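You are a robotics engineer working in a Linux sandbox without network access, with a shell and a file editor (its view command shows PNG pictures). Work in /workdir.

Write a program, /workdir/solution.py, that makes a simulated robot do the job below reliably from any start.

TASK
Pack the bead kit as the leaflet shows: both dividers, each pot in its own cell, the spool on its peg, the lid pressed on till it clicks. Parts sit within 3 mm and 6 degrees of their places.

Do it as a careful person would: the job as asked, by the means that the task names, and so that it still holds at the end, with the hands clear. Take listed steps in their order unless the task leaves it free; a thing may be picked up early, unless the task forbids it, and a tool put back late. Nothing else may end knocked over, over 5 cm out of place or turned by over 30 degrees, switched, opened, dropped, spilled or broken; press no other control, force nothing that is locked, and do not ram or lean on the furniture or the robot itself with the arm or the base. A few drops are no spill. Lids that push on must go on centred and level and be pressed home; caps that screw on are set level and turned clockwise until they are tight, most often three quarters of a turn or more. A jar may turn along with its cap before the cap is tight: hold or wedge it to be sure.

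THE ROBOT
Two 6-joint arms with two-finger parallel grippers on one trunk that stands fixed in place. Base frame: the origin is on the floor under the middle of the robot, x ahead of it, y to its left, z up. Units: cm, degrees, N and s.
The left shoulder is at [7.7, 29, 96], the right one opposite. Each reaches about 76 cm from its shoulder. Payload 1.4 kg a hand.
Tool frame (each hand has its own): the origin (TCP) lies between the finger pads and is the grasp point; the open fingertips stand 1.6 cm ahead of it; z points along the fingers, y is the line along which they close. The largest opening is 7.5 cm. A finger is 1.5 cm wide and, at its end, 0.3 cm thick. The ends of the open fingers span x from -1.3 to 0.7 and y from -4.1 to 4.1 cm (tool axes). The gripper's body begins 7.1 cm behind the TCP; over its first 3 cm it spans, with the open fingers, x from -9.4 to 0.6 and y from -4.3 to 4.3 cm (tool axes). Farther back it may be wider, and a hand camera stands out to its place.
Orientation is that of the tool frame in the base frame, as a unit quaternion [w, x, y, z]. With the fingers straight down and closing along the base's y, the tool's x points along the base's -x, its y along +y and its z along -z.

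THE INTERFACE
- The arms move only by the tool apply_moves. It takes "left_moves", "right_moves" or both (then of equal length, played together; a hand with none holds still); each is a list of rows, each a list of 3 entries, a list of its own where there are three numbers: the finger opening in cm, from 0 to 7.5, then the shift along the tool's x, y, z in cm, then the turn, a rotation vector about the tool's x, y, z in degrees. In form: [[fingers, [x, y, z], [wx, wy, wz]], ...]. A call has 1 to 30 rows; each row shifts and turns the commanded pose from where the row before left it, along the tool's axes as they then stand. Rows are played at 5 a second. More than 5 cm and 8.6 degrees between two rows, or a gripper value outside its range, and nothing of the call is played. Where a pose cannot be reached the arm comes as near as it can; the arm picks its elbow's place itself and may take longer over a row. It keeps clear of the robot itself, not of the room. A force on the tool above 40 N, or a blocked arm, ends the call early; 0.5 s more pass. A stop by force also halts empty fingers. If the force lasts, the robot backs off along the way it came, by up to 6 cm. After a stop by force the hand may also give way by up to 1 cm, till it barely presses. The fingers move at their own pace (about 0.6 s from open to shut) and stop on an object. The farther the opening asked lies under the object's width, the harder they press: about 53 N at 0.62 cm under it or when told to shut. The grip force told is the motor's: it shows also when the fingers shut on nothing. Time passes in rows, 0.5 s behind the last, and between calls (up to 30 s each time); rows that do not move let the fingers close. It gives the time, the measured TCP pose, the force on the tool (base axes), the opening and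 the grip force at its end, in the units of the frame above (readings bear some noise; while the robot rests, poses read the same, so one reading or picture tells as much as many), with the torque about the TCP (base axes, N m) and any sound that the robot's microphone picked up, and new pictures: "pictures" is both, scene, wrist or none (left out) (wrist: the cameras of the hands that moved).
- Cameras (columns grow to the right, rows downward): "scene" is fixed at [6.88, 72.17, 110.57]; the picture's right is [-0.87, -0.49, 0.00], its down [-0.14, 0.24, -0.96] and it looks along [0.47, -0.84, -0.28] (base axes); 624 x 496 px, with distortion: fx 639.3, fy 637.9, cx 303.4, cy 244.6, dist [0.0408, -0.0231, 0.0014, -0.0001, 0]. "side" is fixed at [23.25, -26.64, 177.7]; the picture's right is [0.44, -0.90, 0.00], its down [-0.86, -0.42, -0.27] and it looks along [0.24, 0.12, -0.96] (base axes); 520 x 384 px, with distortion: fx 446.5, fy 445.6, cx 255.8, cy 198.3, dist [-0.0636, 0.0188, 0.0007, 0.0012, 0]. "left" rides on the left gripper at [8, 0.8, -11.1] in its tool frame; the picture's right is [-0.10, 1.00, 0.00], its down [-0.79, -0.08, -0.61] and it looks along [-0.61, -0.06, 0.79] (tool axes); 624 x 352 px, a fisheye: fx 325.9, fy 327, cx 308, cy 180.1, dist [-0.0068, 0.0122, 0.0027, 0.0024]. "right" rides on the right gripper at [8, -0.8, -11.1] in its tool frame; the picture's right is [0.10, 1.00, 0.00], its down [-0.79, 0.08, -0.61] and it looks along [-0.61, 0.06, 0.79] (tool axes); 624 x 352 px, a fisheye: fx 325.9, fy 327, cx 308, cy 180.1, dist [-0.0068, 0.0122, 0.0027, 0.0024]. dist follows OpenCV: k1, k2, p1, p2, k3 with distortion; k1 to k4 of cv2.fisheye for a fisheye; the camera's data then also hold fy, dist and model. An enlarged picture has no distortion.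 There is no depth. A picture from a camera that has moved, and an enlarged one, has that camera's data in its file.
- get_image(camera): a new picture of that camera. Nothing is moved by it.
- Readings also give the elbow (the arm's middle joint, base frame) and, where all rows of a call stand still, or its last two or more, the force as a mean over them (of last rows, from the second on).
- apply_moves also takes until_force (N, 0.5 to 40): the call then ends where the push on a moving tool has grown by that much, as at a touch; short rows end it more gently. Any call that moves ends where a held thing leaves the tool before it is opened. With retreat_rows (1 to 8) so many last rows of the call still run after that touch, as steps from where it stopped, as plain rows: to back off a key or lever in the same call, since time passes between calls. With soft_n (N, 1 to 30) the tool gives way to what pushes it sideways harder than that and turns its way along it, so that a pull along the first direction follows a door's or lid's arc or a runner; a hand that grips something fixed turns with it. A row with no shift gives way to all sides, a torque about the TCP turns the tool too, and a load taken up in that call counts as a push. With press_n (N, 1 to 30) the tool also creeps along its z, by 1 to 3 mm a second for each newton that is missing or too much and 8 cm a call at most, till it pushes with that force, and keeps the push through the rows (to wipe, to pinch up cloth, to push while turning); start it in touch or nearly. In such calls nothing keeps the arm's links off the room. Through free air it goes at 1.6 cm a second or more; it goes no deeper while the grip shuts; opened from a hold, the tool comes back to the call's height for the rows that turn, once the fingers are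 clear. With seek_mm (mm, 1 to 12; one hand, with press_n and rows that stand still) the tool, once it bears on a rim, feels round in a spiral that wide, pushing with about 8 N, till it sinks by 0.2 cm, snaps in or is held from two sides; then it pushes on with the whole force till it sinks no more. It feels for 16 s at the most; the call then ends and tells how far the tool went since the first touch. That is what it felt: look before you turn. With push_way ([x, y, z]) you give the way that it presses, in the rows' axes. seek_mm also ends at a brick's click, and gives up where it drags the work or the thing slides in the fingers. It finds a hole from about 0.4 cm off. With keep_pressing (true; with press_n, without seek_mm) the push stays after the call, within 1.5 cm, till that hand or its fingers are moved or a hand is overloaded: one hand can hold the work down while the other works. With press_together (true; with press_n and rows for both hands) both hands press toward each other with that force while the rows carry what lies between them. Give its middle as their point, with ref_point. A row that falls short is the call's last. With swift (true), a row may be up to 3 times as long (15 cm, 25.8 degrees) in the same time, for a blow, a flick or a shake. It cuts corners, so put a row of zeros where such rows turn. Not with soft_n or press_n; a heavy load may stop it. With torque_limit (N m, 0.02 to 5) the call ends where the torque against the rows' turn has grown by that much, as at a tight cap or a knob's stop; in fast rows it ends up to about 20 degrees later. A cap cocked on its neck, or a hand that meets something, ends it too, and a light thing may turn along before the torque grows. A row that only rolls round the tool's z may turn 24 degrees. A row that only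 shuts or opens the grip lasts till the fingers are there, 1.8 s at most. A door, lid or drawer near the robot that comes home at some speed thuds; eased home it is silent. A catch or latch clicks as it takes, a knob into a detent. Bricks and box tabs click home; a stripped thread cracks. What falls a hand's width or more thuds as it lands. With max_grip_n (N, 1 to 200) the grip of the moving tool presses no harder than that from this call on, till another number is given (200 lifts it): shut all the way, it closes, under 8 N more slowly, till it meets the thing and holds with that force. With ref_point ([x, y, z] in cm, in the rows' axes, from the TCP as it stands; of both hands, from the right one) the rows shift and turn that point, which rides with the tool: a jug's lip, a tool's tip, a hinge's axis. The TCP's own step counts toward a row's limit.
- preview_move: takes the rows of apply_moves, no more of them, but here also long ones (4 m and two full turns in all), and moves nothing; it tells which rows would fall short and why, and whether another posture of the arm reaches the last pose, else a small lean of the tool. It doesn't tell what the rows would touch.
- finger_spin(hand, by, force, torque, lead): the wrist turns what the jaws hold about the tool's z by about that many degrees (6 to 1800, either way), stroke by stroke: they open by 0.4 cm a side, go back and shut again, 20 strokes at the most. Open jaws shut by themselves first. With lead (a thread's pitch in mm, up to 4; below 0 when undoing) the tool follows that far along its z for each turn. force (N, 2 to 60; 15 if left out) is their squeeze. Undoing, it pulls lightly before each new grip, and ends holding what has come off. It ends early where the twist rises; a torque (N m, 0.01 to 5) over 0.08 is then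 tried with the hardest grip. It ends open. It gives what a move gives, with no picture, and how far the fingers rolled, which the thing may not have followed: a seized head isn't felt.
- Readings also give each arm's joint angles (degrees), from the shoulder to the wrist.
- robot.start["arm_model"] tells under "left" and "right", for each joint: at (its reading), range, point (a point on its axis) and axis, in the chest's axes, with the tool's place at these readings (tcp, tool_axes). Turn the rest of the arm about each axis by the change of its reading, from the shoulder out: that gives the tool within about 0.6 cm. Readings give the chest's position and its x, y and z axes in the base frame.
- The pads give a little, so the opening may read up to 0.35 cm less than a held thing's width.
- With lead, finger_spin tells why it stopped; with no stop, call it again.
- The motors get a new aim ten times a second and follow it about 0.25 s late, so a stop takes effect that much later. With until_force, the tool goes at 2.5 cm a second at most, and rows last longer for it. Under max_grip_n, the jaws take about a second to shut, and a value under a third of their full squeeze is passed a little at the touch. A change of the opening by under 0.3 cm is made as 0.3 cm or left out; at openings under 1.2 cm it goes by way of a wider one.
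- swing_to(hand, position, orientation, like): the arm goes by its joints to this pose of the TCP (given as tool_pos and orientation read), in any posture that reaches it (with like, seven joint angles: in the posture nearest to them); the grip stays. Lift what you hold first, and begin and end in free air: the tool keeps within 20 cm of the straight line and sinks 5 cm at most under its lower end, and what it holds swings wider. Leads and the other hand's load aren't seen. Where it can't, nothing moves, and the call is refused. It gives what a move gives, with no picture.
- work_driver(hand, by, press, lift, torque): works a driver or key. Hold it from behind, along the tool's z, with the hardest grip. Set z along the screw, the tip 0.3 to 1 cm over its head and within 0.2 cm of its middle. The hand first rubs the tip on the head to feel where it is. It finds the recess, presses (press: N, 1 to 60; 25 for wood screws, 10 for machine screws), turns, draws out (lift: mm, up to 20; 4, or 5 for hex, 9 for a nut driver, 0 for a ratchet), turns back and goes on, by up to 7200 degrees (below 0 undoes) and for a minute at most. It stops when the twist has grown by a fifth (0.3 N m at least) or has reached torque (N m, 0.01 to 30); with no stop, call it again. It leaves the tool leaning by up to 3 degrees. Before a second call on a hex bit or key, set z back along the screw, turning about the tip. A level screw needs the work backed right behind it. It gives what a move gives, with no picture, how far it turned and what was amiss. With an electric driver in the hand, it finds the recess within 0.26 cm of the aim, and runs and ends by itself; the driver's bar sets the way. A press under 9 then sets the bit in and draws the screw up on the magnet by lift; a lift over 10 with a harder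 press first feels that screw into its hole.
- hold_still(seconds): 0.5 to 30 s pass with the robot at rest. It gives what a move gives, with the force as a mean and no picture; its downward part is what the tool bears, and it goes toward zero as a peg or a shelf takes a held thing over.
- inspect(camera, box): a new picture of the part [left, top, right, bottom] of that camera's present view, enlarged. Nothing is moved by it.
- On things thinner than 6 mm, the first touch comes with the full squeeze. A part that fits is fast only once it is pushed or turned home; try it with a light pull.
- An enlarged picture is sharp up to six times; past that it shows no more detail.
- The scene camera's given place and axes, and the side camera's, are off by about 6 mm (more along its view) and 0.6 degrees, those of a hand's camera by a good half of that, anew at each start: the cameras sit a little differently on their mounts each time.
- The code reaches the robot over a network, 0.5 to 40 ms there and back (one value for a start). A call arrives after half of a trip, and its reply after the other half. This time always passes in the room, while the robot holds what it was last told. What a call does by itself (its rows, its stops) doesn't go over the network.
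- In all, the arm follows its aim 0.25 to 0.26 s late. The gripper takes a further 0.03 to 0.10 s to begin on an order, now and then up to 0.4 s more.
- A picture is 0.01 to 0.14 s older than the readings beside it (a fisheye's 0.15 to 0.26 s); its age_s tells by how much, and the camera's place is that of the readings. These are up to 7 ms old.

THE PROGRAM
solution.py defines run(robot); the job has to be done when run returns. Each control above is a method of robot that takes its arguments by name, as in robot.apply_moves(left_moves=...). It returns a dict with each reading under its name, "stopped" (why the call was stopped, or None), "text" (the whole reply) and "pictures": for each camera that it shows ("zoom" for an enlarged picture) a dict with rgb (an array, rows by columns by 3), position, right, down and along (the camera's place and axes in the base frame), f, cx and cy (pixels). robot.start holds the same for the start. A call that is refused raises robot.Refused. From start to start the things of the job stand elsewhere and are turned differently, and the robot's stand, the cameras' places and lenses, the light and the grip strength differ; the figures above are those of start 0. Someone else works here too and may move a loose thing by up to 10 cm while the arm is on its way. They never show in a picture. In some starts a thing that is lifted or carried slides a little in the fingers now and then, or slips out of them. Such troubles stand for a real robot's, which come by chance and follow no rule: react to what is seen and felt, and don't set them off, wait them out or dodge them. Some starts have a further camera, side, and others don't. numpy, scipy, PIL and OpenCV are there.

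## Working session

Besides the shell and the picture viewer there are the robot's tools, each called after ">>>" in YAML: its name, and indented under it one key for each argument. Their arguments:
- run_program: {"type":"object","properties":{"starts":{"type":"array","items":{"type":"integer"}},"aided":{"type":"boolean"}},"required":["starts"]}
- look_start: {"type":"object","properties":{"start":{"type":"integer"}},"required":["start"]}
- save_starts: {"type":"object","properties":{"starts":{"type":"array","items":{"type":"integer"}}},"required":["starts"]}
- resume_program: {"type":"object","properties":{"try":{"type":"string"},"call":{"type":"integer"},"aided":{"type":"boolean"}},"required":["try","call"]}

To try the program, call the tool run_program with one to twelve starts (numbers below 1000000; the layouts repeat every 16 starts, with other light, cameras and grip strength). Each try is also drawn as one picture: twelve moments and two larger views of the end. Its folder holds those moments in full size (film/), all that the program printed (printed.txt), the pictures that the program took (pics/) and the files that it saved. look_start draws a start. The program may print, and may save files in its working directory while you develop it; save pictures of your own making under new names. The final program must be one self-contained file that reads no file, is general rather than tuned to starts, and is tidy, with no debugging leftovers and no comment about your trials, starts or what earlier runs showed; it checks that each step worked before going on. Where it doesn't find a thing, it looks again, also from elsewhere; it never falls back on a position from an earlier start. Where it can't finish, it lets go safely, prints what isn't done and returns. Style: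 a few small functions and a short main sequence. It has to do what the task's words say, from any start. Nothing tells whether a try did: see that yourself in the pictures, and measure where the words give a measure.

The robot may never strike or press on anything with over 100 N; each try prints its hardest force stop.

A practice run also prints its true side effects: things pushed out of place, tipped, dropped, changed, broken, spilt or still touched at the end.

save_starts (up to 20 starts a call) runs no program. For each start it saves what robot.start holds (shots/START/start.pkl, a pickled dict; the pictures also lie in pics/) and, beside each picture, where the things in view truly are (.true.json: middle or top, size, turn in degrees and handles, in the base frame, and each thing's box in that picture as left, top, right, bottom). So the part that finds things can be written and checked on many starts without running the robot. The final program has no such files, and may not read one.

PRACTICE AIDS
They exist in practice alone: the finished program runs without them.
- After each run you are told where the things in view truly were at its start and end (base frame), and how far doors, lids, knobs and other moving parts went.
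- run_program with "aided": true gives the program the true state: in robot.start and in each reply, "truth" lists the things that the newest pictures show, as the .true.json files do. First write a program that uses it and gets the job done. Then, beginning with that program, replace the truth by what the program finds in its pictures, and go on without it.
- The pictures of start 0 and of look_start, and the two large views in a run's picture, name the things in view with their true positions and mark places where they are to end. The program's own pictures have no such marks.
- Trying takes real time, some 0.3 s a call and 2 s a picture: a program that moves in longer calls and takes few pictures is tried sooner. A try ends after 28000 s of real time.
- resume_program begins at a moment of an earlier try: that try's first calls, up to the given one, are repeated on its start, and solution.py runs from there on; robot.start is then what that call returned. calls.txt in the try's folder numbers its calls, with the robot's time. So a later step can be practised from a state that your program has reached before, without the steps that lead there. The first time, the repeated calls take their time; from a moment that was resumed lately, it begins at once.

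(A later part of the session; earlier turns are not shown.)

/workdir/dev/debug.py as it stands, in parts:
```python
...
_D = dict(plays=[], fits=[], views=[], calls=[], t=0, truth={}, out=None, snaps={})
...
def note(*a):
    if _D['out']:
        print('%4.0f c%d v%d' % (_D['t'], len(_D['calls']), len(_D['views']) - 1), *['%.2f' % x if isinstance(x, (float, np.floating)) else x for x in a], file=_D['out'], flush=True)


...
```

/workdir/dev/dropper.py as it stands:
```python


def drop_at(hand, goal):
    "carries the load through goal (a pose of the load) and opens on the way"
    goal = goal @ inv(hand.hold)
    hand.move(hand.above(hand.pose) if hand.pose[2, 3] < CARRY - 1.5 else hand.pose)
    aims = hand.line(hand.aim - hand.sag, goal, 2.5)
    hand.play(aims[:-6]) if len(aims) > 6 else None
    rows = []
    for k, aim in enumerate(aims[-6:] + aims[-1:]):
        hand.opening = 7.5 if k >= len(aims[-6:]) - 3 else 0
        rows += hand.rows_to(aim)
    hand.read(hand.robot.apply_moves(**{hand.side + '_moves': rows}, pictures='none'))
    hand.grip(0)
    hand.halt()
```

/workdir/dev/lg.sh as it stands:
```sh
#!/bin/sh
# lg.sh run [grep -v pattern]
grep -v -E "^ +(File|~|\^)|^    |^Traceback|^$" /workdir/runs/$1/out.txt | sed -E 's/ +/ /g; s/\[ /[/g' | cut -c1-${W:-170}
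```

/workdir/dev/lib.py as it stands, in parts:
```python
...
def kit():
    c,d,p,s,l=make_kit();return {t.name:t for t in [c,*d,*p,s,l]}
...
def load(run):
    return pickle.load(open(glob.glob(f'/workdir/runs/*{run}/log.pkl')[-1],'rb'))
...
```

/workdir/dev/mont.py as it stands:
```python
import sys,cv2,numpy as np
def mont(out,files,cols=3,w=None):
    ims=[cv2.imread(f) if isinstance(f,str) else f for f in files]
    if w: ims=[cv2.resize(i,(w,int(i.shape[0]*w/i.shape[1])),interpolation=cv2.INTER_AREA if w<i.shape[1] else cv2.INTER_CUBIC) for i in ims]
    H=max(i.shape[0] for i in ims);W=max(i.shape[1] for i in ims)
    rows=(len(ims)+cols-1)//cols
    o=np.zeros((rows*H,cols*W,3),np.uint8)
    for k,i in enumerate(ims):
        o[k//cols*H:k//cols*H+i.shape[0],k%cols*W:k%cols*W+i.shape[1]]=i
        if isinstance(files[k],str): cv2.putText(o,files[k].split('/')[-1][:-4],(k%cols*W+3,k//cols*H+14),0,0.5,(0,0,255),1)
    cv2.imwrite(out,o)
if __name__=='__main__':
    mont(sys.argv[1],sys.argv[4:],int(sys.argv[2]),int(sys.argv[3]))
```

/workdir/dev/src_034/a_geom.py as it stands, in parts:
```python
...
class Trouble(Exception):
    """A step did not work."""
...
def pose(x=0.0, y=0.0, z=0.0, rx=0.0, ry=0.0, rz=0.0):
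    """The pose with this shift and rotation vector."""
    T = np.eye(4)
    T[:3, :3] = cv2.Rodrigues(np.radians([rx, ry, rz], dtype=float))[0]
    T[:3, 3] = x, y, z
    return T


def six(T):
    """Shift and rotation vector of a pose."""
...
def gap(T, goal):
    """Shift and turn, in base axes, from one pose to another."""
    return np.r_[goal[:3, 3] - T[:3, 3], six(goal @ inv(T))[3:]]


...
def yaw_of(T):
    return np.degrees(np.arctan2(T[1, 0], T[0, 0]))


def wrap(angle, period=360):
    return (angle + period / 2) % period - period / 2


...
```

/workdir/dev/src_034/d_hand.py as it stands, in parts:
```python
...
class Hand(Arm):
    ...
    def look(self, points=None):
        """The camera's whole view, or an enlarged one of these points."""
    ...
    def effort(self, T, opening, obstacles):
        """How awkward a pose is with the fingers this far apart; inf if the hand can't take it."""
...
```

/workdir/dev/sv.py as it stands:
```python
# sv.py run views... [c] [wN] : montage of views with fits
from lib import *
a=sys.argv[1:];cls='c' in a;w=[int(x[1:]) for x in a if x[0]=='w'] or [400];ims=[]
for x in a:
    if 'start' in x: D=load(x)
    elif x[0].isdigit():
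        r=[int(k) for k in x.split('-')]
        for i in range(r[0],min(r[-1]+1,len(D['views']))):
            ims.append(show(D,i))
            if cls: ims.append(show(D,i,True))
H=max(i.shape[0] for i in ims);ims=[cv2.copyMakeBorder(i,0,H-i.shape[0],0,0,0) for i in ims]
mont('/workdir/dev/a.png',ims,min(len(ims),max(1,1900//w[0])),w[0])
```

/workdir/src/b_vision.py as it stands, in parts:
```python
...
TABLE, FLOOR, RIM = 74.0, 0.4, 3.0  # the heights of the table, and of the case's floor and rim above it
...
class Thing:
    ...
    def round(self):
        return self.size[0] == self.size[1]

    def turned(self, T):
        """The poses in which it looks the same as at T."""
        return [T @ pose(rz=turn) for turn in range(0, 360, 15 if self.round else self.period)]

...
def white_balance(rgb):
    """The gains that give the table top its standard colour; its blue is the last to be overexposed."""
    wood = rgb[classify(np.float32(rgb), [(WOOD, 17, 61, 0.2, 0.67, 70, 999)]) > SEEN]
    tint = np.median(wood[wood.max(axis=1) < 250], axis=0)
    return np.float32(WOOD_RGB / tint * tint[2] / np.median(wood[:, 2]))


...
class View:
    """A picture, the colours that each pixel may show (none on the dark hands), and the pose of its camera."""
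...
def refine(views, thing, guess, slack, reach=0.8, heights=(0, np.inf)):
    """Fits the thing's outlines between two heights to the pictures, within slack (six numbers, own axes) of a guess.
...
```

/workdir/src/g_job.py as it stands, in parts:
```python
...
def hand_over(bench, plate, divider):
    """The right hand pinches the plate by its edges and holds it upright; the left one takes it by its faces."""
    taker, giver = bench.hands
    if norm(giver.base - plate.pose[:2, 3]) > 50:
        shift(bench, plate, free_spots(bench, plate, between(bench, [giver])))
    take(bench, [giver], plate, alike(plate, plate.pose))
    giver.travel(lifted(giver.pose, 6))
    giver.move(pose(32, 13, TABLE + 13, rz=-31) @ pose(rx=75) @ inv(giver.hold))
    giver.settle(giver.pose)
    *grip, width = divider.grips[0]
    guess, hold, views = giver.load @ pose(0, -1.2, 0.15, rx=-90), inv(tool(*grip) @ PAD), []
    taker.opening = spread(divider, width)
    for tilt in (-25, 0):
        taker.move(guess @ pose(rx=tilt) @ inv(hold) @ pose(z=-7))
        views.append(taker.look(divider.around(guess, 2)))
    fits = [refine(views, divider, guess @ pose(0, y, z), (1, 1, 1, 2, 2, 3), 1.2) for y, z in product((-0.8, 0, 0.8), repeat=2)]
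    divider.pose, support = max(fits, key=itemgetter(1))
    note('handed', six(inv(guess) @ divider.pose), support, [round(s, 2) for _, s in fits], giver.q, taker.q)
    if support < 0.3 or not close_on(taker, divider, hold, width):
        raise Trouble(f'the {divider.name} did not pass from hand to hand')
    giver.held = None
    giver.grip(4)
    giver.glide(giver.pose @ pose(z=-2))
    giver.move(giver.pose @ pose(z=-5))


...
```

```bash
cd /workdir/dev && cat > reg.py <<'EOF'
# recompute recorded fits with the current colour code (new gains are derived from the picture the old ones came from)
import lib
from lib import *
def go(run):
    D=load(run);K=kit()
    # new gains: the first view taken with each gain vector is the one before it (hand.look() made to get the gains)
    newg={}
    for i,d in enumerate(D['views']):
        key=tuple(np.round(d['gains'],5))
        if key not in newg:
            j=i-1 if len(newg)>=2 else i
            rgb=cv2.imdecode(D['views'][j]['pic']['rgb'],1)
            newg[key]=white_balance(rgb) if len(newg)>=2 else d['gains']
    print(run,[ (np.array(k),v) for k,v in list(newg.items())[2:]])
    cache={}
    def V(i):
        if i not in cache:
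            if len(cache)>6: cache.clear()
            d=D['views'][i];p=dict(d['pic']);p['rgb']=cv2.imdecode(p['rgb'],1);cache[i]=View(p,d['camera'],newg[tuple(np.round(d['gains'],5))])
        return cache[i]
    F=D['fits'];k=0;R=[]
    while k<len(F):
        n=len(F[k]['views']);fs=F[k:k+n];k+=n;f=fs[0]
        if f['support']<0.3 or (k%3 and f['name']=='case'): continue
        vs=[]
        for g in fs: v=V(g['view']);v.camera=g['camera'];vs.append(v)
        T,su=lib.refine(vs,K[f['name']],f['guess'],*f['args'],**f['kw'])
        R.append((f['name'],f['view'],norm(gap(T,f['T'])[:2]),su,f['support']))
    for n in K:
        r=np.array([x[1:] for x in R if x[0]==n])
        if len(r): print('  %-14s n%3d shift med %.3f max %.2f (v%d) sup %.2f -> %.2f  worst drop %.2f (v%d)'%(n,len(r),np.median(r[:,1]),r[:,1].max(),r[r[:,1].argmax(),0],r[:,3].mean(),r[:,2].mean(),(r[:,2]-r[:,3]).min(),r[(r[:,2]-r[:,3]).argmin(),0]))
for run in sys.argv[1:]: go(run)
EOF
(timeout 550 python3 reg.py 029_start1008 029_start1010 029_start1011 029_start1013 029_start1015 029_start1019 > r1.txt 2>&1 &
timeout 550 python3 reg.py 029_start1016 029_start1017 029_start1020 029_start1021 029_start1023 > r2.txt 2>&1; wait); cat r1.txt r2.txt | cut -c1-220
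```

```text
029_start1008 [(array([ 0.93,  0.95,  0.91], dtype=float32), array([ 0.93,  0.95,  0.91], dtype=float32)), (array([ 1.02,  1.03,  0.99], dtype=float32), array([ 1.02,  1.03,  0.99], dtype=float32))]
  case           n 43 shift med 0.000 max 0.00 (v145) sup 0.87 -> 0.88  worst drop -0.00 (v84)
  long divider   n  7 shift med 0.000 max 0.01 (v60) sup 0.77 -> 0.77  worst drop 0.00 (v49)
  short divider  n  9 shift med 0.000 max 0.00 (v65) sup 0.73 -> 0.73  worst drop 0.00 (v64)
  pink pot       n 12 shift med 0.000 max 0.01 (v121) sup 0.88 -> 0.88  worst drop 0.00 (v81)
  yellow pot     n 12 shift med 0.002 max 0.02 (v121) sup 0.82 -> 0.85  worst drop -0.03 (v100)
  blue pot       n 12 shift med 0.000 max 0.00 (v145) sup 0.88 -> 0.87  worst drop -0.01 (v154)
  orange pot     n  9 shift med 0.000 max 0.00 (v132) sup 0.88 -> 0.88  worst drop 0.00 (v123)
  spool          n  7 shift med 0.000 max 0.00 (v139) sup 0.75 -> 0.75  worst drop 0.00 (v136)
  lid            n  6 shift med 0.000 max 0.00 (v159) sup 0.56 -> 0.56  worst drop -0.00 (v157)
029_start1010 [(array([ 0.88,  0.84,  0.78], dtype=float32), array([ 0.88,  0.84,  0.78], dtype=float32)), (array([ 1.01,  0.97,  0.91], dtype=float32), array([ 1.01,  0.97,  0.91], dtype=float32))]
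  case           n 52 shift med 0.000 max 0.01 (v42) sup 0.87 -> 0.87  worst drop -0.01 (v48)
  long divider   n  9 shift med 0.000 max 0.00 (v58) sup 0.80 -> 0.80  worst drop -0.02 (v60)
  short divider  n  9 shift med 0.000 max 0.00 (v79) sup 0.77 -> 0.77  worst drop -0.00 (v81)
  pink pot       n 15 shift med 0.001 max 0.01 (v100) sup 0.85 -> 0.85  worst drop -0.01 (v94)
  yellow pot     n 24 shift med 0.000 max 0.00 (v111) sup 0.90 -> 0.90  worst drop -0.03 (v132)
  blue pot       n  9 shift med 0.001 max 0.00 (v143) sup 0.86 -> 0.86  worst drop -0.02 (v143)
  orange pot     n 10 shift med 0.001 max 0.01 (v181) sup 0.86 -> 0.88  worst drop -0.02 (v156)
  spool          n  7 shift med 0.001 max 0.00 (v179) sup 0.76 -> 0.76  worst drop -0.04 (v179)
  lid            n  6 shift med 0.001 max 1.30 (v183) sup 0.55 -> 0.54  worst drop -0.05 (v183)
029_start1011 [(array([ 1.08,  1.02,  0.90], dtype=float32), array([ 1.08,  1.02,  0.89], dtype=float32)), (array([ 1.14,  1.08,  0.95], dtype=float32), array([ 1.14,  1.07,  0.95], dtype=float32))]
  case           n 55 shift med 0.001 max 0.04 (v19) sup 0.87 -> 0.87  worst drop -0.03 (v58)
  long divider   n  8 shift med 0.000 max 0.00 (v54) sup 0.78 -> 0.78  worst drop -0.00 (v58)
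  short divider  n  7 shift med 0.001 max 0.00 (v74) sup 0.79 -> 0.78  worst drop -0.02 (v74)
  pink pot       n 12 shift med 0.001 max 0.00 (v85) sup 0.88 -> 0.88  worst drop -0.01 (v83)
  yellow pot     n 20 shift med 0.002 max 0.01 (v100) sup 0.71 -> 0.71  worst drop -0.02 (v100)
  blue pot       n 10 shift med 0.003 max 0.00 (v130) sup 0.87 -> 0.87  worst drop -0.02 (v128)
  orange pot     n 19 shift med 0.005 max 0.19 (v149) sup 0.57 -> 0.58  worst drop -0.03 (v153)
  spool          n  7 shift med 0.000 max 0.00 (v180) sup 0.74 -> 0.73  worst drop -0.02 (v182)
  lid            n  6 shift med 0.003 max 0.00 (v189) sup 0.57 -> 0.57  worst drop -0.00 (v189)
029_start1013 [(array([ 0.90,  0.93,  0.85], dtype=float32), array([ 0.90,  0.93,  0.85], dtype=float32)), (array([ 1.23,  1.21,  1.07], dtype=float32), array([ 1.23,  1.21,  1.07], dtype=float32))]
  case           n 45 shift med 0.000 max 0.00 (v107) sup 0.90 -> 0.90  worst drop -0.00 (v132)
  long divider   n  7 shift med 0.000 max 0.00 (v50) sup 0.74 -> 0.74  worst drop -0.00 (v50)
  short divider  n  9 shift med 0.000 max 0.00 (v64) sup 0.80 -> 0.80  worst drop -0.01 (v64)
  pink pot       n 12 shift med 0.000 max 0.00 (v80) sup 0.81 -> 0.81  worst drop -0.00 (v91)
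  yellow pot     n 12 shift med 0.000 max 0.00 (v108) sup 0.82 -> 0.83  worst drop 0.00 (v95)
  blue pot       n 13 shift med 0.000 max 0.00 (v129) sup 0.88 -> 0.88  worst drop -0.01 (v131)
  orange pot     n 11 shift med 0.000 max 0.00 (v145) sup 0.89 -> 0.89  worst drop 0.00 (v133)
  spool          n  7 shift med 0.000 max 0.00 (v159) sup 0.80 -> 0.80  worst drop -0.01 (v157)
  lid            n  6 shift med 0.000 max 0.00 (v168) sup 0.58 -> 0.59  worst drop -0.00 (v166)
029_start1015 [(array([ 0.87,  0.85,  0.78], dtype=float32), array([ 0.87,  0.85,  0.78], dtype=float32)), (array([ 1.20,  1.19,  1.11], dtype=float32), array([ 1.21,  1.19,  1.11], dtype=float32))]
  case           n 40 shift med 0.001 max 0.01 (v25) sup 0.86 -> 0.86  worst drop -0.01 (v67)
  long divider   n  7 shift med 0.000 max 0.00 (v66) sup 0.79 -> 0.78  worst drop -0.02 (v66)
  short divider  n  7 shift med 0.001 max 0.00 (v80) sup 0.79 -> 0.79  worst drop -0.01 (v82)
  pink pot       n 11 shift med 0.001 max 0.01 (v91) sup 0.85 -> 0.85  worst drop -0.01 (v89)
  yellow pot     n 10 shift med 0.001 max 0.00 (v104) sup 0.84 -> 0.83  worst drop -0.02 (v98)
  blue pot       n  9 shift med 0.001 max 0.01 (v115) sup 0.89 -> 0.88  worst drop -0.03 (v119)
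  orange pot     n  8 shift med 0.001 max 0.00 (v134) sup 0.85 -> 0.89  worst drop -0.01 (v128)
  spool          n  6 shift med 0.001 max 0.00 (v143) sup 0.82 -> 0.81  worst drop -0.02 (v137)
  lid            n  6 shift med 0.001 max 0.00 (v150) sup 0.57 -> 0.57  worst drop -0.01 (v148)
029_start1019 [(array([ 0.71,  0.68,  0.63], dtype=float32), array([ 0.67,  0.67,  0.63], dtype=float32)), (array([ 1.05,  1.05,  0.97], dtype=float32), array([ 1.05,  1.05,  0.97], dtype=float32)), (array([ 0.71,  0.63,
  case           n 32 shift med 0.009 max 0.50 (v131) sup 0.78 -> 0.86  worst drop -0.02 (v62)
  long divider   n  8 shift med 0.003 max 0.12 (v75) sup 0.74 -> 0.75  worst drop -0.04 (v86)
  short divider  n 15 shift med 0.001 max 0.00 (v104) sup 0.74 -> 0.74  worst drop -0.05 (v138)
  pink pot       n  9 shift med 0.015 max 0.03 (v348) sup 0.57 -> 0.88  worst drop 0.04 (v129)
029_start1016 [(array([ 1.01,  1.00,  0.95], dtype=float32), array([ 1.01,  1.00,  0.95], dtype=float32)), (array([ 0.88,  0.86,  0.81], dtype=float32), array([ 0.87,  0.86,  0.81], dtype=float32))]
  case           n 46 shift med 0.000 max 0.13 (v84) sup 0.89 -> 0.89  worst drop -0.06 (v134)
  long divider   n  8 shift med 0.000 max 0.01 (v63) sup 0.75 -> 0.75  worst drop -0.01 (v57)
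  short divider  n 10 shift med 0.001 max 0.01 (v75) sup 0.76 -> 0.76  worst drop -0.00 (v81)
  pink pot       n 11 shift med 0.004 max 0.01 (v92) sup 0.80 -> 0.81  worst drop -0.04 (v90)
  yellow pot     n 10 shift med 0.002 max 0.01 (v107) sup 0.68 -> 0.69  worst drop -0.03 (v98)
  blue pot       n 11 shift med 0.001 max 0.00 (v121) sup 0.89 -> 0.90  worst drop -0.00 (v112)
  orange pot     n 12 shift med 0.004 max 0.02 (v142) sup 0.74 -> 0.76  worst drop -0.04 (v142)
  spool          n  7 shift med 0.001 max 0.00 (v146) sup 0.76 -> 0.77  worst drop -0.01 (v147)
  lid            n  5 shift med 0.000 max 0.00 (v161) sup 0.59 -> 0.59  worst drop -0.01 (v160)
029_start1017 [(array([ 1.10,  1.12,  1.12], dtype=float32), array([ 1.10,  1.12,  1.12], dtype=float32)), (array([ 1.26,  1.18,  1.12], dtype=float32), array([ 1.26,  1.18,  1.12], dtype=float32))]
  case           n 45 shift med 0.000 max 0.00 (v87) sup 0.90 -> 0.90  worst drop -0.00 (v77)
  long divider   n  8 shift med 0.000 max 0.00 (v55) sup 0.74 -> 0.74  worst drop 0.00 (v50)
  short divider  n  8 shift med 0.000 max 0.00 (v76) sup 0.75 -> 0.75  worst drop -0.00 (v68)
  pink pot       n 12 shift med 0.000 max 0.00 (v92) sup 0.88 -> 0.88  worst drop 0.00 (v82)
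  yellow pot     n 12 shift med 0.000 max 0.00 (v99) sup 0.78 -> 0.78  worst drop -0.00 (v99)
  blue pot       n 13 shift med 0.000 max 0.00 (v160) sup 0.92 -> 0.92  worst drop -0.01 (v146)
  orange pot     n 11 shift med 0.001 max 0.01 (v142) sup 0.83 -> 0.83  worst drop -0.01 (v160)
  spool          n  8 shift med 0.000 max 0.00 (v158) sup 0.77 -> 0.77  worst drop 0.00 (v148)
  lid            n  5 shift med 0.000 max 0.00 (v164) sup 0.56 -> 0.56  worst drop -0.00 (v164)
029_start1020 [(array([ 1.03,  1.03,  0.95], dtype=float32), array([ 1.03,  1.03,  0.95], dtype=float32)), (array([ 1.02,  1.07,  1.03], dtype=float32), array([ 1.02,  1.07,  1.03], dtype=float32))]
  case           n 43 shift med 0.000 max 0.00 (v56) sup 0.89 -> 0.89  worst drop -0.00 (v108)
  long divider   n  7 shift med 0.000 max 0.00 (v55) sup 0.77 -> 0.77  worst drop 0.00 (v50)
  short divider  n  8 shift med 0.000 max 0.02 (v64) sup 0.74 -> 0.74  worst drop 0.00 (v64)
  pink pot       n 12 shift med 0.000 max 0.00 (v90) sup 0.89 -> 0.89  worst drop -0.01 (v80)
  yellow pot     n 10 shift med 0.000 max 0.01 (v101) sup 0.78 -> 0.79  worst drop -0.00 (v95)
  blue pot       n 10 shift med 0.000 max 0.00 (v116) sup 0.92 -> 0.92  worst drop -0.01 (v116)
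  orange pot     n  9 shift med 0.000 max 0.01 (v133) sup 0.89 -> 0.90  worst drop -0.01 (v131)
  spool          n  6 shift med 0.000 max 0.00 (v142) sup 0.77 -> 0.77  worst drop 0.00 (v135)
  lid            n  5 shift med 0.000 max 0.01 (v148) sup 0.57 -> 0.57  worst drop -0.00 (v148)
029_start1021 [(array([ 0.95,  0.96,  0.95], dtype=float32), array([ 0.95,  0.96,  0.95], dtype=float32)), (array([ 0.97,  0.99,  0.99], dtype=float32), array([ 0.97,  0.99,  0.99], dtype=float32))]
  case           n 44 shift med 0.000 max 0.01 (v73) sup 0.88 -> 0.89  worst drop -0.00 (v67)
  long divider   n  8 shift med 0.000 max 0.01 (v50) sup 0.78 -> 0.78  worst drop -0.01 (v50)
  short divider  n  7 shift med 0.000 max 0.00 (v74) sup 0.74 -> 0.75  worst drop 0.00 (v65)
  pink pot       n 11 shift med 0.002 max 0.01 (v87) sup 0.88 -> 0.88  worst drop -0.01 (v83)
  yellow pot     n 10 shift med 0.003 max 0.02 (v142) sup 0.70 -> 0.82  worst drop -0.03 (v94)
  blue pot       n 10 shift med 0.001 max 0.01 (v106) sup 0.83 -> 0.83  worst drop -0.02 (v106)
  orange pot     n  8 shift med 0.003 max 0.01 (v129) sup 0.79 -> 0.87  worst drop -0.02 (v123)
  spool          n  7 shift med 0.001 max 0.00 (v140) sup 0.79 -> 0.79  worst drop -0.01 (v132)
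  lid            n 10 shift med 0.001 max 0.00 (v146) sup 0.59 -> 0.59  worst drop -0.00 (v148)
029_start1023 [(array([ 0.98,  1.01,  1.01], dtype=float32), array([ 0.98,  1.01,  1.01], dtype=float32)), (array([ 1.06,  1.04,  1.03], dtype=float32), array([ 1.06,  1.04,  1.03], dtype=float32))]
  case           n 44 shift med 0.000 max 0.01 (v33) sup 0.85 -> 0.85  worst drop -0.01 (v143)
  long divider   n  7 shift med 0.000 max 0.00 (v58) sup 0.75 -> 0.75  worst drop 0.00 (v51)
  short divider  n  9 shift med 0.000 max 0.00 (v76) sup 0.74 -> 0.74  worst drop -0.00 (v65)
  pink pot       n 13 shift med 0.000 max 0.01 (v88) sup 0.74 -> 0.75  worst drop -0.00 (v88)
  yellow pot     n 12 shift med 0.000 max 0.01 (v144) sup 0.67 -> 0.72  worst drop 0.00 (v98)
  blue pot       n  9 shift med 0.000 max 0.00 (v124) sup 0.81 -> 0.81  worst drop -0.01 (v124)
  orange pot     n 11 shift med 0.000 max 0.00 (v130) sup 0.90 -> 0.90  worst drop -0.01 (v142)
  spool          n  6 shift med 0.000 max 0.00 (v153) sup 0.73 -> 0.73  worst drop 0.00 (v146)
  lid            n  5 shift med 0.000 max 0.00 (v159) sup 0.57 -> 0.57  worst drop -0.00 (v159)
```

```bash
cd /workdir && W=200 dev/lg.sh 029_start1010 | grep -n -E "lid" | head -20; cd dev && python3 sv.py 029_start1010 183-183 w900
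```

```text
23: 166 c75 v31 find lid [59.60 12.20 73.91 0.00 0.00 168.00] 0.40
353: 900 c553 v182 SNAP pack lid
354: 900 c553 v182 plan lid 10 None
355: 900 c553 v182 plan lid 6.84 ('left', array([40.00, -15.00, 0.00]), 'pitch', 50)
356: 909 c556 v183 sight lid [61.22 11.98 74.01 0.32 -0.31 -8.05] moved [1.62 -0.22 0.10] score 0.62 support 0.41
359: 937 c570 v183 plan lid 0.73 ('right', array([40.84, 2.09, 51.84]), 'pitch', 10)
360: 958 c577 v184 sight lid [40.00 -15.01 73.94 -0.03 0.21 -0.14] moved [-0.02 0.14 0.05] score 0.77 support 0.57
364: 976 c586 v185 SEEN lid [0.74 0.08 3.15 -0.12 -0.60 -0.12] change [-0.19 0.24 -0.03 0.33 0.78 -0.05] support 0.59
367: 979 c588 v186 SEEN lid [0.94 -0.05 3.16 -0.29 -1.10 0.11] change [-0.02 0.04 -0.04 0.10 0.07 0.01] support 0.61
370: 982 c591 v187 SEEN lid [0.93 -0.08 3.15 -0.32 -1.10 0.00] change [-0.00 -0.00 0.02 0.06 -0.03 -0.03] support 0.61
373: 984 c593 v188 SEEN lid [-0.04 0.01 0.39 0.01 2.19 -0.09] change [0.19 -0.09 0.20 -0.20 -0.42 -0.09] support 0.53
```

View /workdir/dev/a.png

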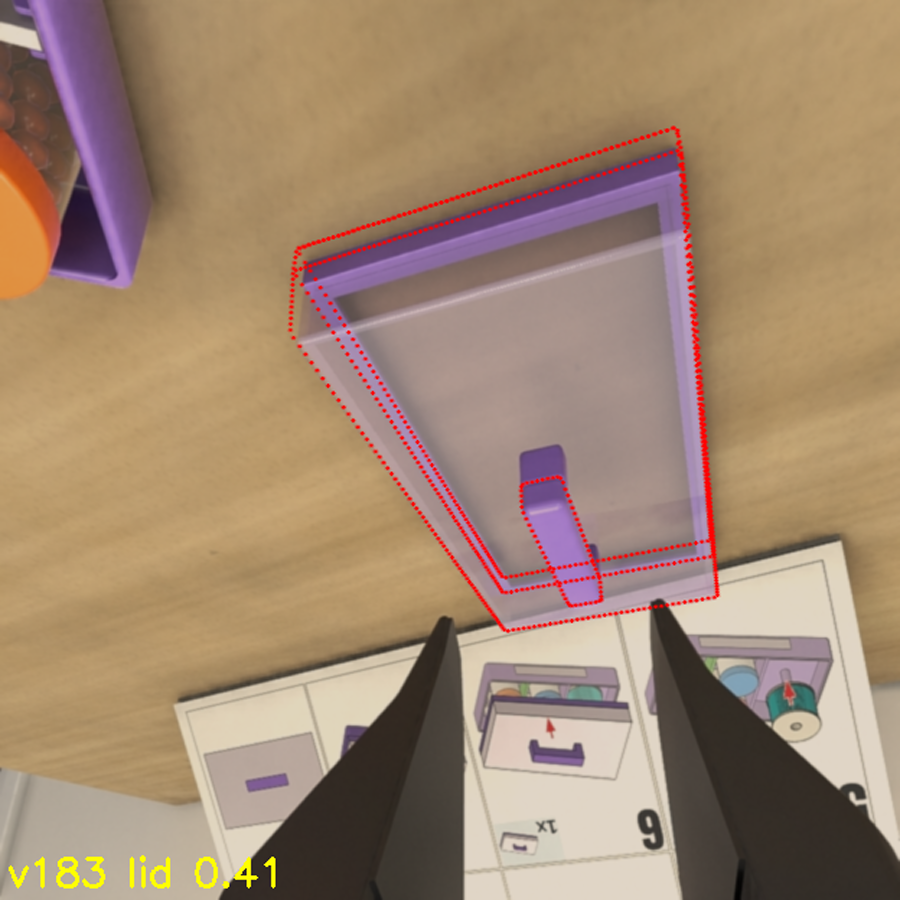

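```bash
cd /workdir && python3 - <<'EOF'
import sys
sys.path.insert(0,'dev'); from ed import sub
sub('g_job.py',("""    fits = [refine(views, divider, guess @ pose(0, y, z), (1, 1, 1, 2, 2, 3), 1.2) for y, z in product((-0.8, 0, 0.8), repeat=2)]
""","""    fits = [refine(views, divider, guess @ pose(0, y, z), (1, 1, 1, 2, 2, 3), 1.2)
            for y, z in product((-0.8, 0, 0.8), repeat=2)]
"""))
EOF
cat > /tmp/stage.py <<'EOF'


# staged drops, chosen by the start (told apart by the left tool's y)
_fetch, _drops = fetch, {}
def fetch(bench, thing, hands):
    hand = _fetch(bench, thing, hands)
    if _D['t'] > 1500: raise SystemExit
    if thing in bench.dividers and thing.name not in _drops:
        _drops[thing.name] = 1
        rng = np.random.default_rng(int(abs(bench.hands[0].robot.start['left_tool_pos'][1]) * 1000) + len(_drops))
        share = rng.choice([0.0, 0.35, 0.6, 1.0])
        a, b = hand.load, bench.case.pose @ min(thing.turned(thing.seat), key=lambda T: hand.effort(bench.case.pose @ T @ inv(hand.hold), 1, []))
        goal = pose(*((1 - share) * a[:2, 3] + share * b[:2, 3]), TABLE + rng.uniform(5, 10), rz=yaw_of(a) + share * wrap(yaw_of(b) - yaw_of(a)))
        note('STAGED', thing.name, share, six(goal))
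        drop_at(hand, goal)
        raise Trouble('staged drop')
    return hand
_pack0 = pack
def pack(bench, thing):
    if thing.round or _D['t'] > 1500: raise SystemExit
    _pack0(bench, thing)
EOF
cat dev/dropper.py /tmp/stage.py > /tmp/x.py && ./build.sh /tmp/x.py && echo ok
```

```text
ok
```

>>> run_program:
  starts: [1104,1105,1106,1107,1108,1109]
  aided: true

```text
start 1104: the program ran to its end; ended at 943 s after 467 calls; force stops 0; side effects: none; picture: runs/036_start1104/film.png
truly, at the start (base frame, cm): purple bead case middle [41.4, -5.7, 75.5], turned -75.0 degrees; long divider middle [41.7, 18.5, 75.8], turned -90.0 degrees; short divider middle [46.7, 18.5, 75.8], turned -90.0 degrees; pink bead pot middle [60.4, -25.6, 76.1], turned -76.0 degrees; yellow bead pot middle [68.0, -34.4, 76.1], turned 159.0 degrees; blue bead pot middle [52.1, -0.5, 76.1], turned 0.0 degrees; orange bead pot middle [47.6, -31.4, 76.1], turned -56.0 degrees; elastic cord spool middle [52.2, -20.7, 76.0], turned -84.0 degrees; clear case lid middle [61.3, 28.1, 76.7], turned 179.0 degrees
truly, at the end (base frame, cm): purple bead case middle [40.7, -2.3, 75.5], turned 52.0 degrees; long divider middle [42.6, 0.0, 75.6], turned -128.0 degrees; short divider middle [35.1, 23.1, 75.2], turned 120.0 degrees; pink bead pot middle [60.4, -25.6, 76.1], turned -76.0 degrees; yellow bead pot middle [68.0, -34.4, 76.1], turned 159.0 degrees; blue bead pot middle [41.0, -29.1, 76.1], turned 0.0 degrees; orange bead pot middle [47.6, -31.4, 76.1], turned -56.0 degrees; elastic cord spool middle [52.2, -20.7, 76.0], turned -84.0 degrees; clear case lid middle [61.3, 28.1, 76.7], turned 179.0 degrees; gift box middle [45.2, 50.5, 76.0],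 turned -90.0 degrees
g: staged drop
g: staged drop
g: a pose is beyond the left arm
g: a pose is beyond the left arm
g: a pose is beyond the left arm
g: a pose is beyond the left arm
g: a pose is beyond the left arm
g: a pose is beyond the left arm
Not packed: short divider, pink pot, yellow pot, blue pot, orange pot, spool, lid.

start 1105: the program ran to its end; ended at 1532 s after 729 calls; force stops 0; side effects: none; picture: runs/036_start1105/film.png
truly, at the start (base frame, cm): purple bead case middle [36.9, -11.7, 75.5], turned 76.0 degrees; long divider middle [36.7, 23.5, 75.8], turned -90.0 degrees; short divider middle [41.7, 23.5, 75.8], turned -90.0 degrees; pink bead pot middle [57.1, 0.9, 76.1], turned -141.0 degrees; yellow bead pot middle [37.4, -33.6, 76.1], turned -118.0 degrees; blue bead pot middle [57.9, -31.2, 76.1], turned -150.0 degrees; orange bead pot middle [47.7, -11.1, 76.1], turned -103.0 degrees; elastic cord spool middle [43.1, 7.8, 76.0], turned -77.0 degrees; clear case lid middle [54.5, 25.7, 76.7], turned 72.0 degrees; leaflet middle [75.4, 4.3, 87.3], turned -95.0 degrees
truly, at the end (base frame, cm): purple bead case middle [37.3, -21.1, 75.5], turned 16.0 degrees; long divider middle [33.0, 6.3, 74.1], turned -120.0 degrees; short divider middle [41.7, 23.5, 75.8], turned -90.0 degrees; pink bead pot middle [57.1, 0.9, 76.1], turned -141.0 degrees; yellow bead pot middle [37.4, -33.6, 76.1], turned -118.0 degrees; blue bead pot middle [57.9, -31.2, 76.1], turned -150.0 degrees; orange bead pot middle [47.7, -11.1, 76.1], turned -103.0 degrees; elastic cord spool middle [43.1, 7.8, 76.0], turned -77.0 degrees; clear case lid middle [54.5, 25.7, 76.7], turned 72.0 degrees; gift box middle [40.2, 55.5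, 76.0], turned -90.0 degrees
g: staged drop
hand_over: the long divider did not pass from hand to hand
take_stock: the long divider is not to be seen
hand_over: the long divider did not pass from hand to hand
g: the case could not be picked up
hand_over: the long divider did not pass from hand to hand
g: the case could not be picked up
hand_over: the long divider did not pass from hand to hand
g: the case could not be picked up
hand_over: the long divider did not pass from hand to hand
g: the case could not be picked up
hand_over: the long divider did not pass from hand to hand
g: the case could not be picked up
Not packed: long divider, short divider, pink pot, yellow pot, blue pot, orange pot, spool, lid.

start 1106: the program ran to its end; ended at 1237 s after 622 calls; force stops 0; side effects: none; picture: runs/036_start1106/film.png
truly, at the start (base frame, cm): purple bead case middle [56.8, -10.8, 75.5], turned -26.0 degrees; long divider middle [41.7, 23.5, 75.8], turned -90.0 degrees; short divider middle [46.7, 23.5, 75.8], turned -90.0 degrees; pink bead pot middle [36.6, 8.0, 76.1], turned 14.0 degrees; yellow bead pot middle [39.4, -7.8, 76.1], turned -10.0 degrees; blue bead pot middle [41.5, -31.4, 76.1], turned 163.0 degrees; orange bead pot middle [39.1, -16.8, 76.1], turned -151.0 degrees; elastic cord spool middle [44.8, 2.3, 76.0], turned 24.0 degrees; clear case lid middle [61.4, 11.7, 76.7], turned 172.0 degrees
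truly, at the end (base frame, cm): purple bead case middle [40.9, 3.0, 75.5], turned 143.0 degrees; long divider middle [40.4, 19.6, 76.6], turned -77.0 degrees; short divider middle [46.8, 23.5, 75.8], turned -90.0 degrees; pink bead pot middle [41.1, -24.3, 76.1], turned -31.0 degrees; yellow bead pot middle [39.4, -7.8, 76.1], turned -10.0 degrees; blue bead pot middle [41.5, -31.4, 76.1], turned 163.0 degrees; orange bead pot middle [39.1, -16.8, 76.1], turned -151.0 degrees; elastic cord spool middle [48.0, -29.1, 76.0], turned -21.0 degrees; clear case lid middle [61.4, 11.7, 76.7], turned 172.0 degrees; gift box middle [45.2, 55.5, 76.0], turned -90.0 degrees
g: staged drop
hand_over: the long divider could not be picked up
g: the long divider could not be picked up
take_stock: the long divider is not to be seen
g: the long divider could not be picked up
g: the long divider could not be picked up
g: the long divider could not be picked up
g: the long divider could not be picked up
Not packed: long divider, short divider, pink pot, yellow pot, blue pot, orange pot, spool, lid.

start 1107: the program ran to its end; ended at 1603 s after 745 calls; force stops 0; side effects: none; picture: runs/036_start1107/film.png
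truly, at the start (base frame, cm): purple bead case middle [47.2, 1.9, 75.5], turned -122.0 degrees; long divider middle [41.7, 23.5, 75.8], turned -90.0 degrees; short divider middle [46.7, 23.5, 75.8], turned -90.0 degrees; pink bead pot middle [45.1, -18.5, 76.1], turned 68.0 degrees; yellow bead pot middle [42.0, -25.3, 76.1], turned 5.0 degrees; blue bead pot middle [53.7, -23.6, 76.1], turned 95.0 degrees; orange bead pot middle [44.3, -39.0, 76.1], turned -68.0 degrees; elastic cord spool middle [35.7, -34.4, 76.0], turned -3.0 degrees; clear case lid middle [63.0, 11.2, 76.7], turned 96.0 degrees
truly, at the end (base frame, cm): purple bead case middle [42.4, 1.2, 75.5], turned 143.0 degrees; long divider middle [41.4, 4.8, 75.4], turned -48.0 degrees; short divider middle [46.7, 23.5, 75.8], turned -90.0 degrees; pink bead pot middle [45.1, -18.5, 76.1], turned 68.0 degrees; yellow bead pot middle [42.0, -25.3, 76.1], turned 5.0 degrees; blue bead pot middle [53.7, -23.6, 76.1], turned 95.0 degrees; orange bead pot middle [44.3, -39.0, 76.1], turned -68.0 degrees; elastic cord spool middle [35.7, -34.4, 76.0], turned -3.0 degrees; clear case lid middle [63.0, 11.2, 76.7], turned 96.0 degrees; gift box middle [45.2, 55.5, 76.0], turned -90.0 degrees
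g: staged drop
g: the long divider could not be picked up
g: the long divider could not be picked up
g: the long divider could not be picked up
g: the long divider could not be picked up

start 1108: the program ran to its end; ended at 903 s after 405 calls; force stops 0; side effects: kit case on the floor; kit long on the floor; picture: runs/036_start1108/film.png
truly, at the start (base frame, cm): purple bead case middle [37.9, 5.5, 75.5], turned 140.0 degrees; long divider middle [36.7, 33.5, 75.8], turned -90.0 degrees; short divider middle [41.7, 33.5, 75.8], turned -90.0 degrees; pink bead pot middle [49.0, -24.4, 76.1], turned 25.0 degrees; yellow bead pot middle [56.0, 14.3, 76.1], turned -85.0 degrees; blue bead pot middle [52.1, 6.8, 76.1], turned -29.0 degrees; orange bead pot middle [56.8, -12.6, 76.1], turned 47.0 degrees; elastic cord spool middle [53.4, -4.7, 76.0], turned 8.0 degrees; clear case lid middle [52.2, 32.5, 76.7], turned 91.0 degrees
truly, at the end (base frame, cm): purple bead case middle [34.7, -57.2, 1.7], turned 153.0 degrees; long divider middle [36.3, -62.4, 0.1], turned 71.0 degrees; short divider middle [41.7, 33.5, 75.8], turned -90.0 degrees; pink bead pot middle [49.0, -24.4, 76.1], turned 25.0 degrees; yellow bead pot middle [56.0, 14.3, 76.1], turned -85.0 degrees; blue bead pot middle [52.1, 6.8, 76.1], turned -29.0 degrees; orange bead pot middle [56.8, -12.6, 76.1], turned 47.0 degrees; elastic cord spool middle [53.4, -4.7, 76.0], turned 8.0 degrees; clear case lid middle [52.2, 32.5, 76.7], turned 91.0 degrees
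g: staged drop
hand_over: the long divider did not pass from hand to hand
take_stock: the case is not to be seen
g: the case is not to be seen
g: the case is not to be seen
hand_over: the case is not to be seen
take_stock: the long divider is not to be seen
take_stock: the long divider is not to be seen
take_stock: the case is not to be seen
Not packed: long divider, short divider, pink pot, yellow pot, blue pot, orange pot, spool, lid.

start 1109: the program ran to its end; ended at 1633 s after 775 calls; force stops 0; side effects: none; picture: runs/036_start1109/film.png
truly, at the start (base frame, cm): purple bead case middle [49.6, 4.3, 75.5], turned -15.0 degrees; long divider middle [46.7, 33.5, 75.8], turned -90.0 degrees; short divider middle [51.7, 33.5, 75.8], turned -90.0 degrees; pink bead pot middle [50.6, -19.9, 76.1], turned 101.0 degrees; yellow bead pot middle [56.0, -29.3, 76.1], turned 41.0 degrees; blue bead pot middle [48.9, -10.3, 76.1], turned -66.0 degrees; orange bead pot middle [70.3, 13.7, 76.1], turned 39.0 degrees; elastic cord spool middle [61.8, -10.4, 76.0], turned -160.0 degrees; clear case lid middle [69.7, 40.5, 76.7], turned 73.0 degrees; gift box middle [50.2, 65.5, 76.0], turned -90.0 degrees
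truly, at the end (base frame, cm): purple bead case middle [47.6, 1.3, 75.5], turned 146.0 degrees; long divider middle [49.1, -33.7, 74.1], turned -180.0 degrees; short divider middle [51.7, 33.5, 75.8], turned -90.0 degrees; pink bead pot middle [50.6, -19.9, 76.1], turned 101.0 degrees; yellow bead pot middle [56.0, -29.3, 76.1], turned 41.0 degrees; blue bead pot middle [48.9, -10.3, 76.1], turned -66.0 degrees; orange bead pot middle [70.3, 13.7, 76.1], turned 39.0 degrees; elastic cord spool middle [61.8, -10.4, 76.0], turned -160.0 degrees; clear case lid middle [69.7, 40.5, 76.7], turned 73.0 degrees
g: staged drop
hand_over: the long divider did not pass from hand to hand
g: the long divider could not be picked up
hand_over: the long divider could not be picked up
g: the long divider could not be picked up
g: the long divider could not be picked up
g: the long divider could not be picked up
g: the long divider could not be picked up
```

```bash
cd /workdir; for s in 1108 1105; do echo == $s; W=200 dev/lg.sh 036_start$s | sed -n '/STAGED/,$p' | grep -v -E "find (pink|yellow|blue|orange|spool|lid)" | head -48; done
```

```text
== 1108
 253 c117 v48 STAGED long divider 1.00 [35.86 7.50 81.63 0.00 0.00 -40.22]
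 262 c121 v48 TROUBLE staged drop
 272 c125 v48 SNAP recover_divider long divider
 294 c134 v52 fallen long divider [37.01 9.62 74.96 0.00 0.00 138.00] 0.62 [0.44, 0.53, 0.62, 0.62, 0.53, 0.39, 0.29, 0.25, 0.23, 0.22]
 294 c134 v52 notch [36.52 9.32 75.40 1.08 1.75 151.71] 0.65 [14.89 123.12]
 294 c134 v52 plan long divider 5.08 ('right', array([36.52, 9.32, 151.71]), 'pitch', 30)
 314 c139 v53 sight long divider [36.43 9.56 75.07 -0.04 0.09 152.52] moved [-0.09 0.24 -0.33] score 0.76 support 0.43
 325 c142 v53 gripped 2.85 [0.08 0.16 -0.11 -0.28 0.55 0.71] q [55.13 59.21 65.81 48.52 118.79 84.21]
 352 c152 v55 handed [-1.10 2.29 1.34 -0.51 3.52 -0.68] 0.27 [np.float64(0.19), np.float64(0.2), np.float64(0.21), np.float64(0.07), np.float64(0.07), 0.0, np.float64(0.09), np.float64(0.08), np.float
 352 c152 v55 TROUBLE the long divider did not pass from hand to hand
 376 c161 v55 set down [-1.05 0.12 -1.35 0.62 2.71 0.32]
 418 c180 v61 find case [56.45 11.07 73.96 0.00 0.00 52.78] 0.20
 418 c180 v61 TROUBLE the case is not to be seen
 425 c183 v61 SNAP recover_divider long divider
 431 c187 v64 fallen long divider [36.37 -36.77 78.46 0.00 0.00 174.00] 0.61 [0.45, 0.46, 0.49, 0.48, 0.45, 0.43, 0.41, 0.47, 0.57, 0.61]
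 431 c187 v64 notch [36.60 -36.88 78.47 2.13 -0.10 179.64] 0.36 [6.41 7.00]
 465 c201 v70 find case [57.05 11.27 73.96 0.00 0.00 52.78] 0.20
 465 c201 v70 find short divider [41.85 33.05 74.56 0.00 0.00 84.00] 0.32
 465 c201 v70 find long divider [47.37 -27.07 73.96 0.00 0.00 146.66] 0.37
 465 c201 v70 SNAP pack long divider
 465 c201 v70 case to [37.07 -3.67 73.96 0.00 0.00 133.62] cost 0.00 []
 465 c201 v70 plan case 3.86 ('left', array([37.07, -3.67, 133.62]), 'pitch', 30)
 483 c206 v71 sight case [56.65 8.67 73.96 0.00 0.00 60.28] moved [-0.40 -2.60 0.00] score 0.25 support 0.00
 483 c207 v72 sight case [54.55 -0.83 73.96 0.00 0.00 81.28] moved [-2.50 -12.10 0.00] score 0.26 support 0.00
 511 c221 v78 find case [56.75 11.17 73.96 0.00 0.00 52.78] 0.20
 511 c221 v78 find short divider [41.45 33.05 74.56 0.00 0.00 93.00] 0.46
 511 c221 v78 find long divider [42.62 -28.72 73.96 0.00 0.00 149.66] 0.38
 511 c221 v78 plan case 4.10 ('left', array([37.07, -3.67, 133.62]), 'pitch', 30)
 529 c226 v79 sight case [56.75 8.57 73.96 0.00 0.00 60.28] moved [-0.00 -2.60 0.00] score 0.25 support 0.00
 529 c227 v80 sight case [54.45 -0.93 73.96 0.00 0.00 79.78] moved [-2.30 -12.10 0.00] score 0.27 support 0.00
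 556 c241 v86 find case [56.45 11.27 73.96 0.00 0.00 52.78] 0.20
 556 c241 v86 TROUBLE the case is not to be seen
 564 c244 v86 SNAP recover_divider long divider
 569 c248 v89 fallen long divider [36.87 -36.87 78.46 0.00 0.00 174.00] 0.65 [0.45, 0.47, 0.5, 0.48, 0.46, 0.44, 0.45, 0.49, 0.57, 0.65]
 569 c248 v89 notch [36.92 -36.89 78.46 2.29 -0.12 179.60] 0.39 [7.07 4.84]
 603 c262 v95 find case [57.05 11.27 73.96 0.00 0.00 52.78] 0.20
 603 c262 v95 find short divider [42.05 33.05 74.56 0.00 0.00 90.00] 0.33
 603 c262 v95 find long divider [47.27 -27.17 73.96 0.00 0.00 146.66] 0.41
 603 c262 v95 SNAP pack long divider
 603 c262 v95 case to [37.07 -3.67 73.96 0.00 0.00 133.62] cost 0.00 []
 603 c262 v95 plan case 3.86 ('left', array([37.07, -3.67, 133.62]), 'pitch', 30)
 621 c267 v96 sight case [56.45 8.67 73.96 0.00 0.00 60.28] moved [-0.60 -2.60 0.00] score 0.25 support 0.00
 621 c268 v97 sight case [54.35 -0.63 73.96 0.00 0.00 79.78] moved [-2.70 -11.90 0.00] score 0.26 support 0.00
 648 c282 v103 find case [56.75 11.17 73.96 0.00 0.00 52.78] 0.20
 648 c282 v103 TROUBLE the case is not to be seen
 656 c285 v103 SNAP recover_divider long divider
 662 c289 v106 fallen long divider [42.92 -29.32 74.96 0.00 0.00 150.00] 0.50 [0.47, 0.49, 0.5, 0.48, 0.45, 0.42, 0.38, 0.35, 0.3, 0.33]
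 662 c289 v106 notch [43.07 -29.35 74.65 2.79 20.20 148.17] 0.82 [8.73 100.70]
== 1105
 289 c137 v49 STAGED long divider 1.00 [34.45 -1.38 81.62 0.00 0.00 -47.05]
 298 c141 v49 TROUBLE staged drop
 309 c146 v49 SNAP recover_divider long divider
 331 c155 v53 fallen long divider [36.06 0.22 73.97 0.00 0.00 138.00] 0.69 [0.69, 0.67, 0.58, 0.44, 0.3, 0.34, 0.31, 0.3, 0.31, 0.3]
 331 c155 v53 notch [36.37 0.58 74.02 4.43 9.31 136.36] 0.87 [10.55 113.91]
 331 c155 v53 plan long divider 2.82 ('right', array([36.37, 0.58, 136.36]), 'pitch', 0)
 338 c158 v54 sight long divider [35.45 0.66 74.11 0.02 0.07 136.53] moved [-0.92 0.08 0.09] score 0.65 support 0.52
 353 c163 v54 gripped 2.85 [-0.02 0.14 0.77 -0.21 -0.11 -0.02] q [46.27 49.92 85.07 48.90 90.61 -87.25]
 378 c173 v56 handed [-0.33 1.41 2.23 -0.66 -0.67 -0.21] 0.22 [np.float64(0.07), np.float64(0.08), np.float64(0.11), np.float64(0.06), np.float64(0.07), np.float64(0.22), np.float64(0.09), np.float64(
 378 c173 v56 TROUBLE the long divider did not pass from hand to hand
 395 c178 v56 !! None ['heard: thud']
 405 c184 v56 set down [-0.12 0.04 0.45 0.13 0.40 0.09]
 445 c202 v62 find case [42.79 -21.48 73.97 0.00 0.00 -179.05] 0.47
 445 c202 v62 find short divider [41.95 23.65 74.57 0.00 0.00 87.00] 0.35
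 445 c202 v62 find long divider [53.68 -30.40 73.97 0.00 0.00 5.91] 0.06
 445 c202 v62 TROUBLE the long divider is not to be seen
 455 c205 v62 SNAP recover_divider long divider
 461 c209 v65 fallen long divider [47.28 -22.50 75.97 0.00 0.00 174.00] 0.66 [0.3, 0.42, 0.5, 0.57, 0.66, 0.62, 0.56, 0.58, 0.53, 0.47]
 461 c209 v65 notch [46.92 -22.33 75.73 -14.49 4.69 165.86] 0.83 [97.97 2.84]
 461 c209 v65 plan long divider 0.28 ('right', array([46.92, -22.33, -13.46]), 'pitch', 0)
 466 c212 v66 sight long divider [47.94 -22.58 75.88 0.03 -0.10 -13.90] moved [1.03 -0.25 0.15] score 0.85 support 0.52
 474 c215 v66 gripped 2.24 [0.06 -0.04 -0.29 0.09 0.23 -0.14] q [9.27 52.53 78.00 53.18 90.50 26.31]
 497 c225 v68 handed [-0.21 -0.45 -0.49 3.35 1.38 -12.96] 0.51 [np.float64(0.5), np.float64(0.5), np.float64(0.51), np.float64(0.5), np.float64(0.51), np.float64(0.5), np.float64(0.05), np.float64(0.0
 506 c229 v68 gripped 0.00 [-0.05 -0.11 0.18 0.30 -0.13 0.23] q [29.31 22.27 98.14 61.68 79.00 -15.34]
 509 c231 v68 TROUBLE the long divider did not pass from hand to hand
 531 c240 v68 set down [-0.35 -0.67 -1.49 -1.59 0.99 -0.21]
 572 c259 v74 find case [43.09 -21.18 73.97 0.00 0.00 -179.05] 0.54
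 572 c259 v74 find short divider [41.75 23.05 74.57 0.00 0.00 87.00] 0.36
 572 c259 v74 find long divider [30.52 4.76 73.97 0.00 0.00 63.21] 0.39
 572 c259 v74 SNAP pack long divider
 572 c259 v74 case to [35.31 -9.90 73.97 0.00 0.00 127.00] cost 1.35 []
 572 c259 v74 plan case 0.80 ('right', array([35.31, -9.90, 127.00]), 'pitch', 0)
 583 c262 v75 sight case [43.39 -21.63 73.96 -0.07 -0.62 -177.46] moved [0.30 -0.45 -0.00] score 0.65 support 0.63
 589 c265 v75 gripped 0.00 [-0.01 0.02 0.05 -0.30 0.17 -0.05] q [20.45 49.08 84.54 50.27 90.78 -69.03]
 592 c267 v75 plan case 0.85 ('right', array([35.31, -9.90, 127.00]), 'pitch', 0)
 593 c269 v76 sight case [43.26 -21.63 73.99 -0.19 -0.61 -177.41] moved [-0.12 -0.00 0.02] score 0.64 support 0.67
 600 c272 v76 gripped 0.00 [0.02 0.02 -0.07 -0.08 0.06 -0.01] q [20.55 49.25 84.50 50.46 90.80 -69.02]
 603 c274 v76 plan case 0.85 ('right', array([35.31, -9.90, 127.00]), 'pitch', 0)
 604 c276 v77 sight case [42.70 -21.55 74.02 -0.22 -0.54 -176.26] moved [-0.57 0.08 0.03] score 0.65 support 0.67
 610 c279 v77 gripped 0.00 [-0.03 -0.07 -0.18 0.21 -0.07 -0.10] q [20.98 48.24 86.69 49.58 90.80 -69.67]
 613 c281 v77 plan case 0.87 ('right', array([35.31, -9.90, 127.00]), 'pitch', 0)
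 614 c283 v78 sight case [42.33 -21.53 74.01 -0.15 -0.65 -175.10] moved [-0.37 0.02 -0.01] score 0.64 support 0.63
 621 c286 v78 gripped 0.00 [0.04 0.18 -0.16 -0.45 0.06 0.03] q [21.34 47.28 88.50 48.05 90.93 -70.60]
 624 c288 v78 plan case 0.89 ('right', array([35.31, -9.90, 127.00]), 'pitch', 0)
 625 c290 v79 sight case [42.00 -21.48 74.01 -0.14 -0.57 -174.49] moved [-0.32 0.05 -0.00] score 0.64 support 0.67
 632 c293 v79 gripped 0.00 [-0.02 0.03 -0.10 -0.08 0.05 -0.08] q [21.54 46.54 89.74 47.88 90.80 -70.90]
 634 c295 v79 TROUBLE the case could not be picked up
 646 c302 v79 SNAP recover_divider long divider
```

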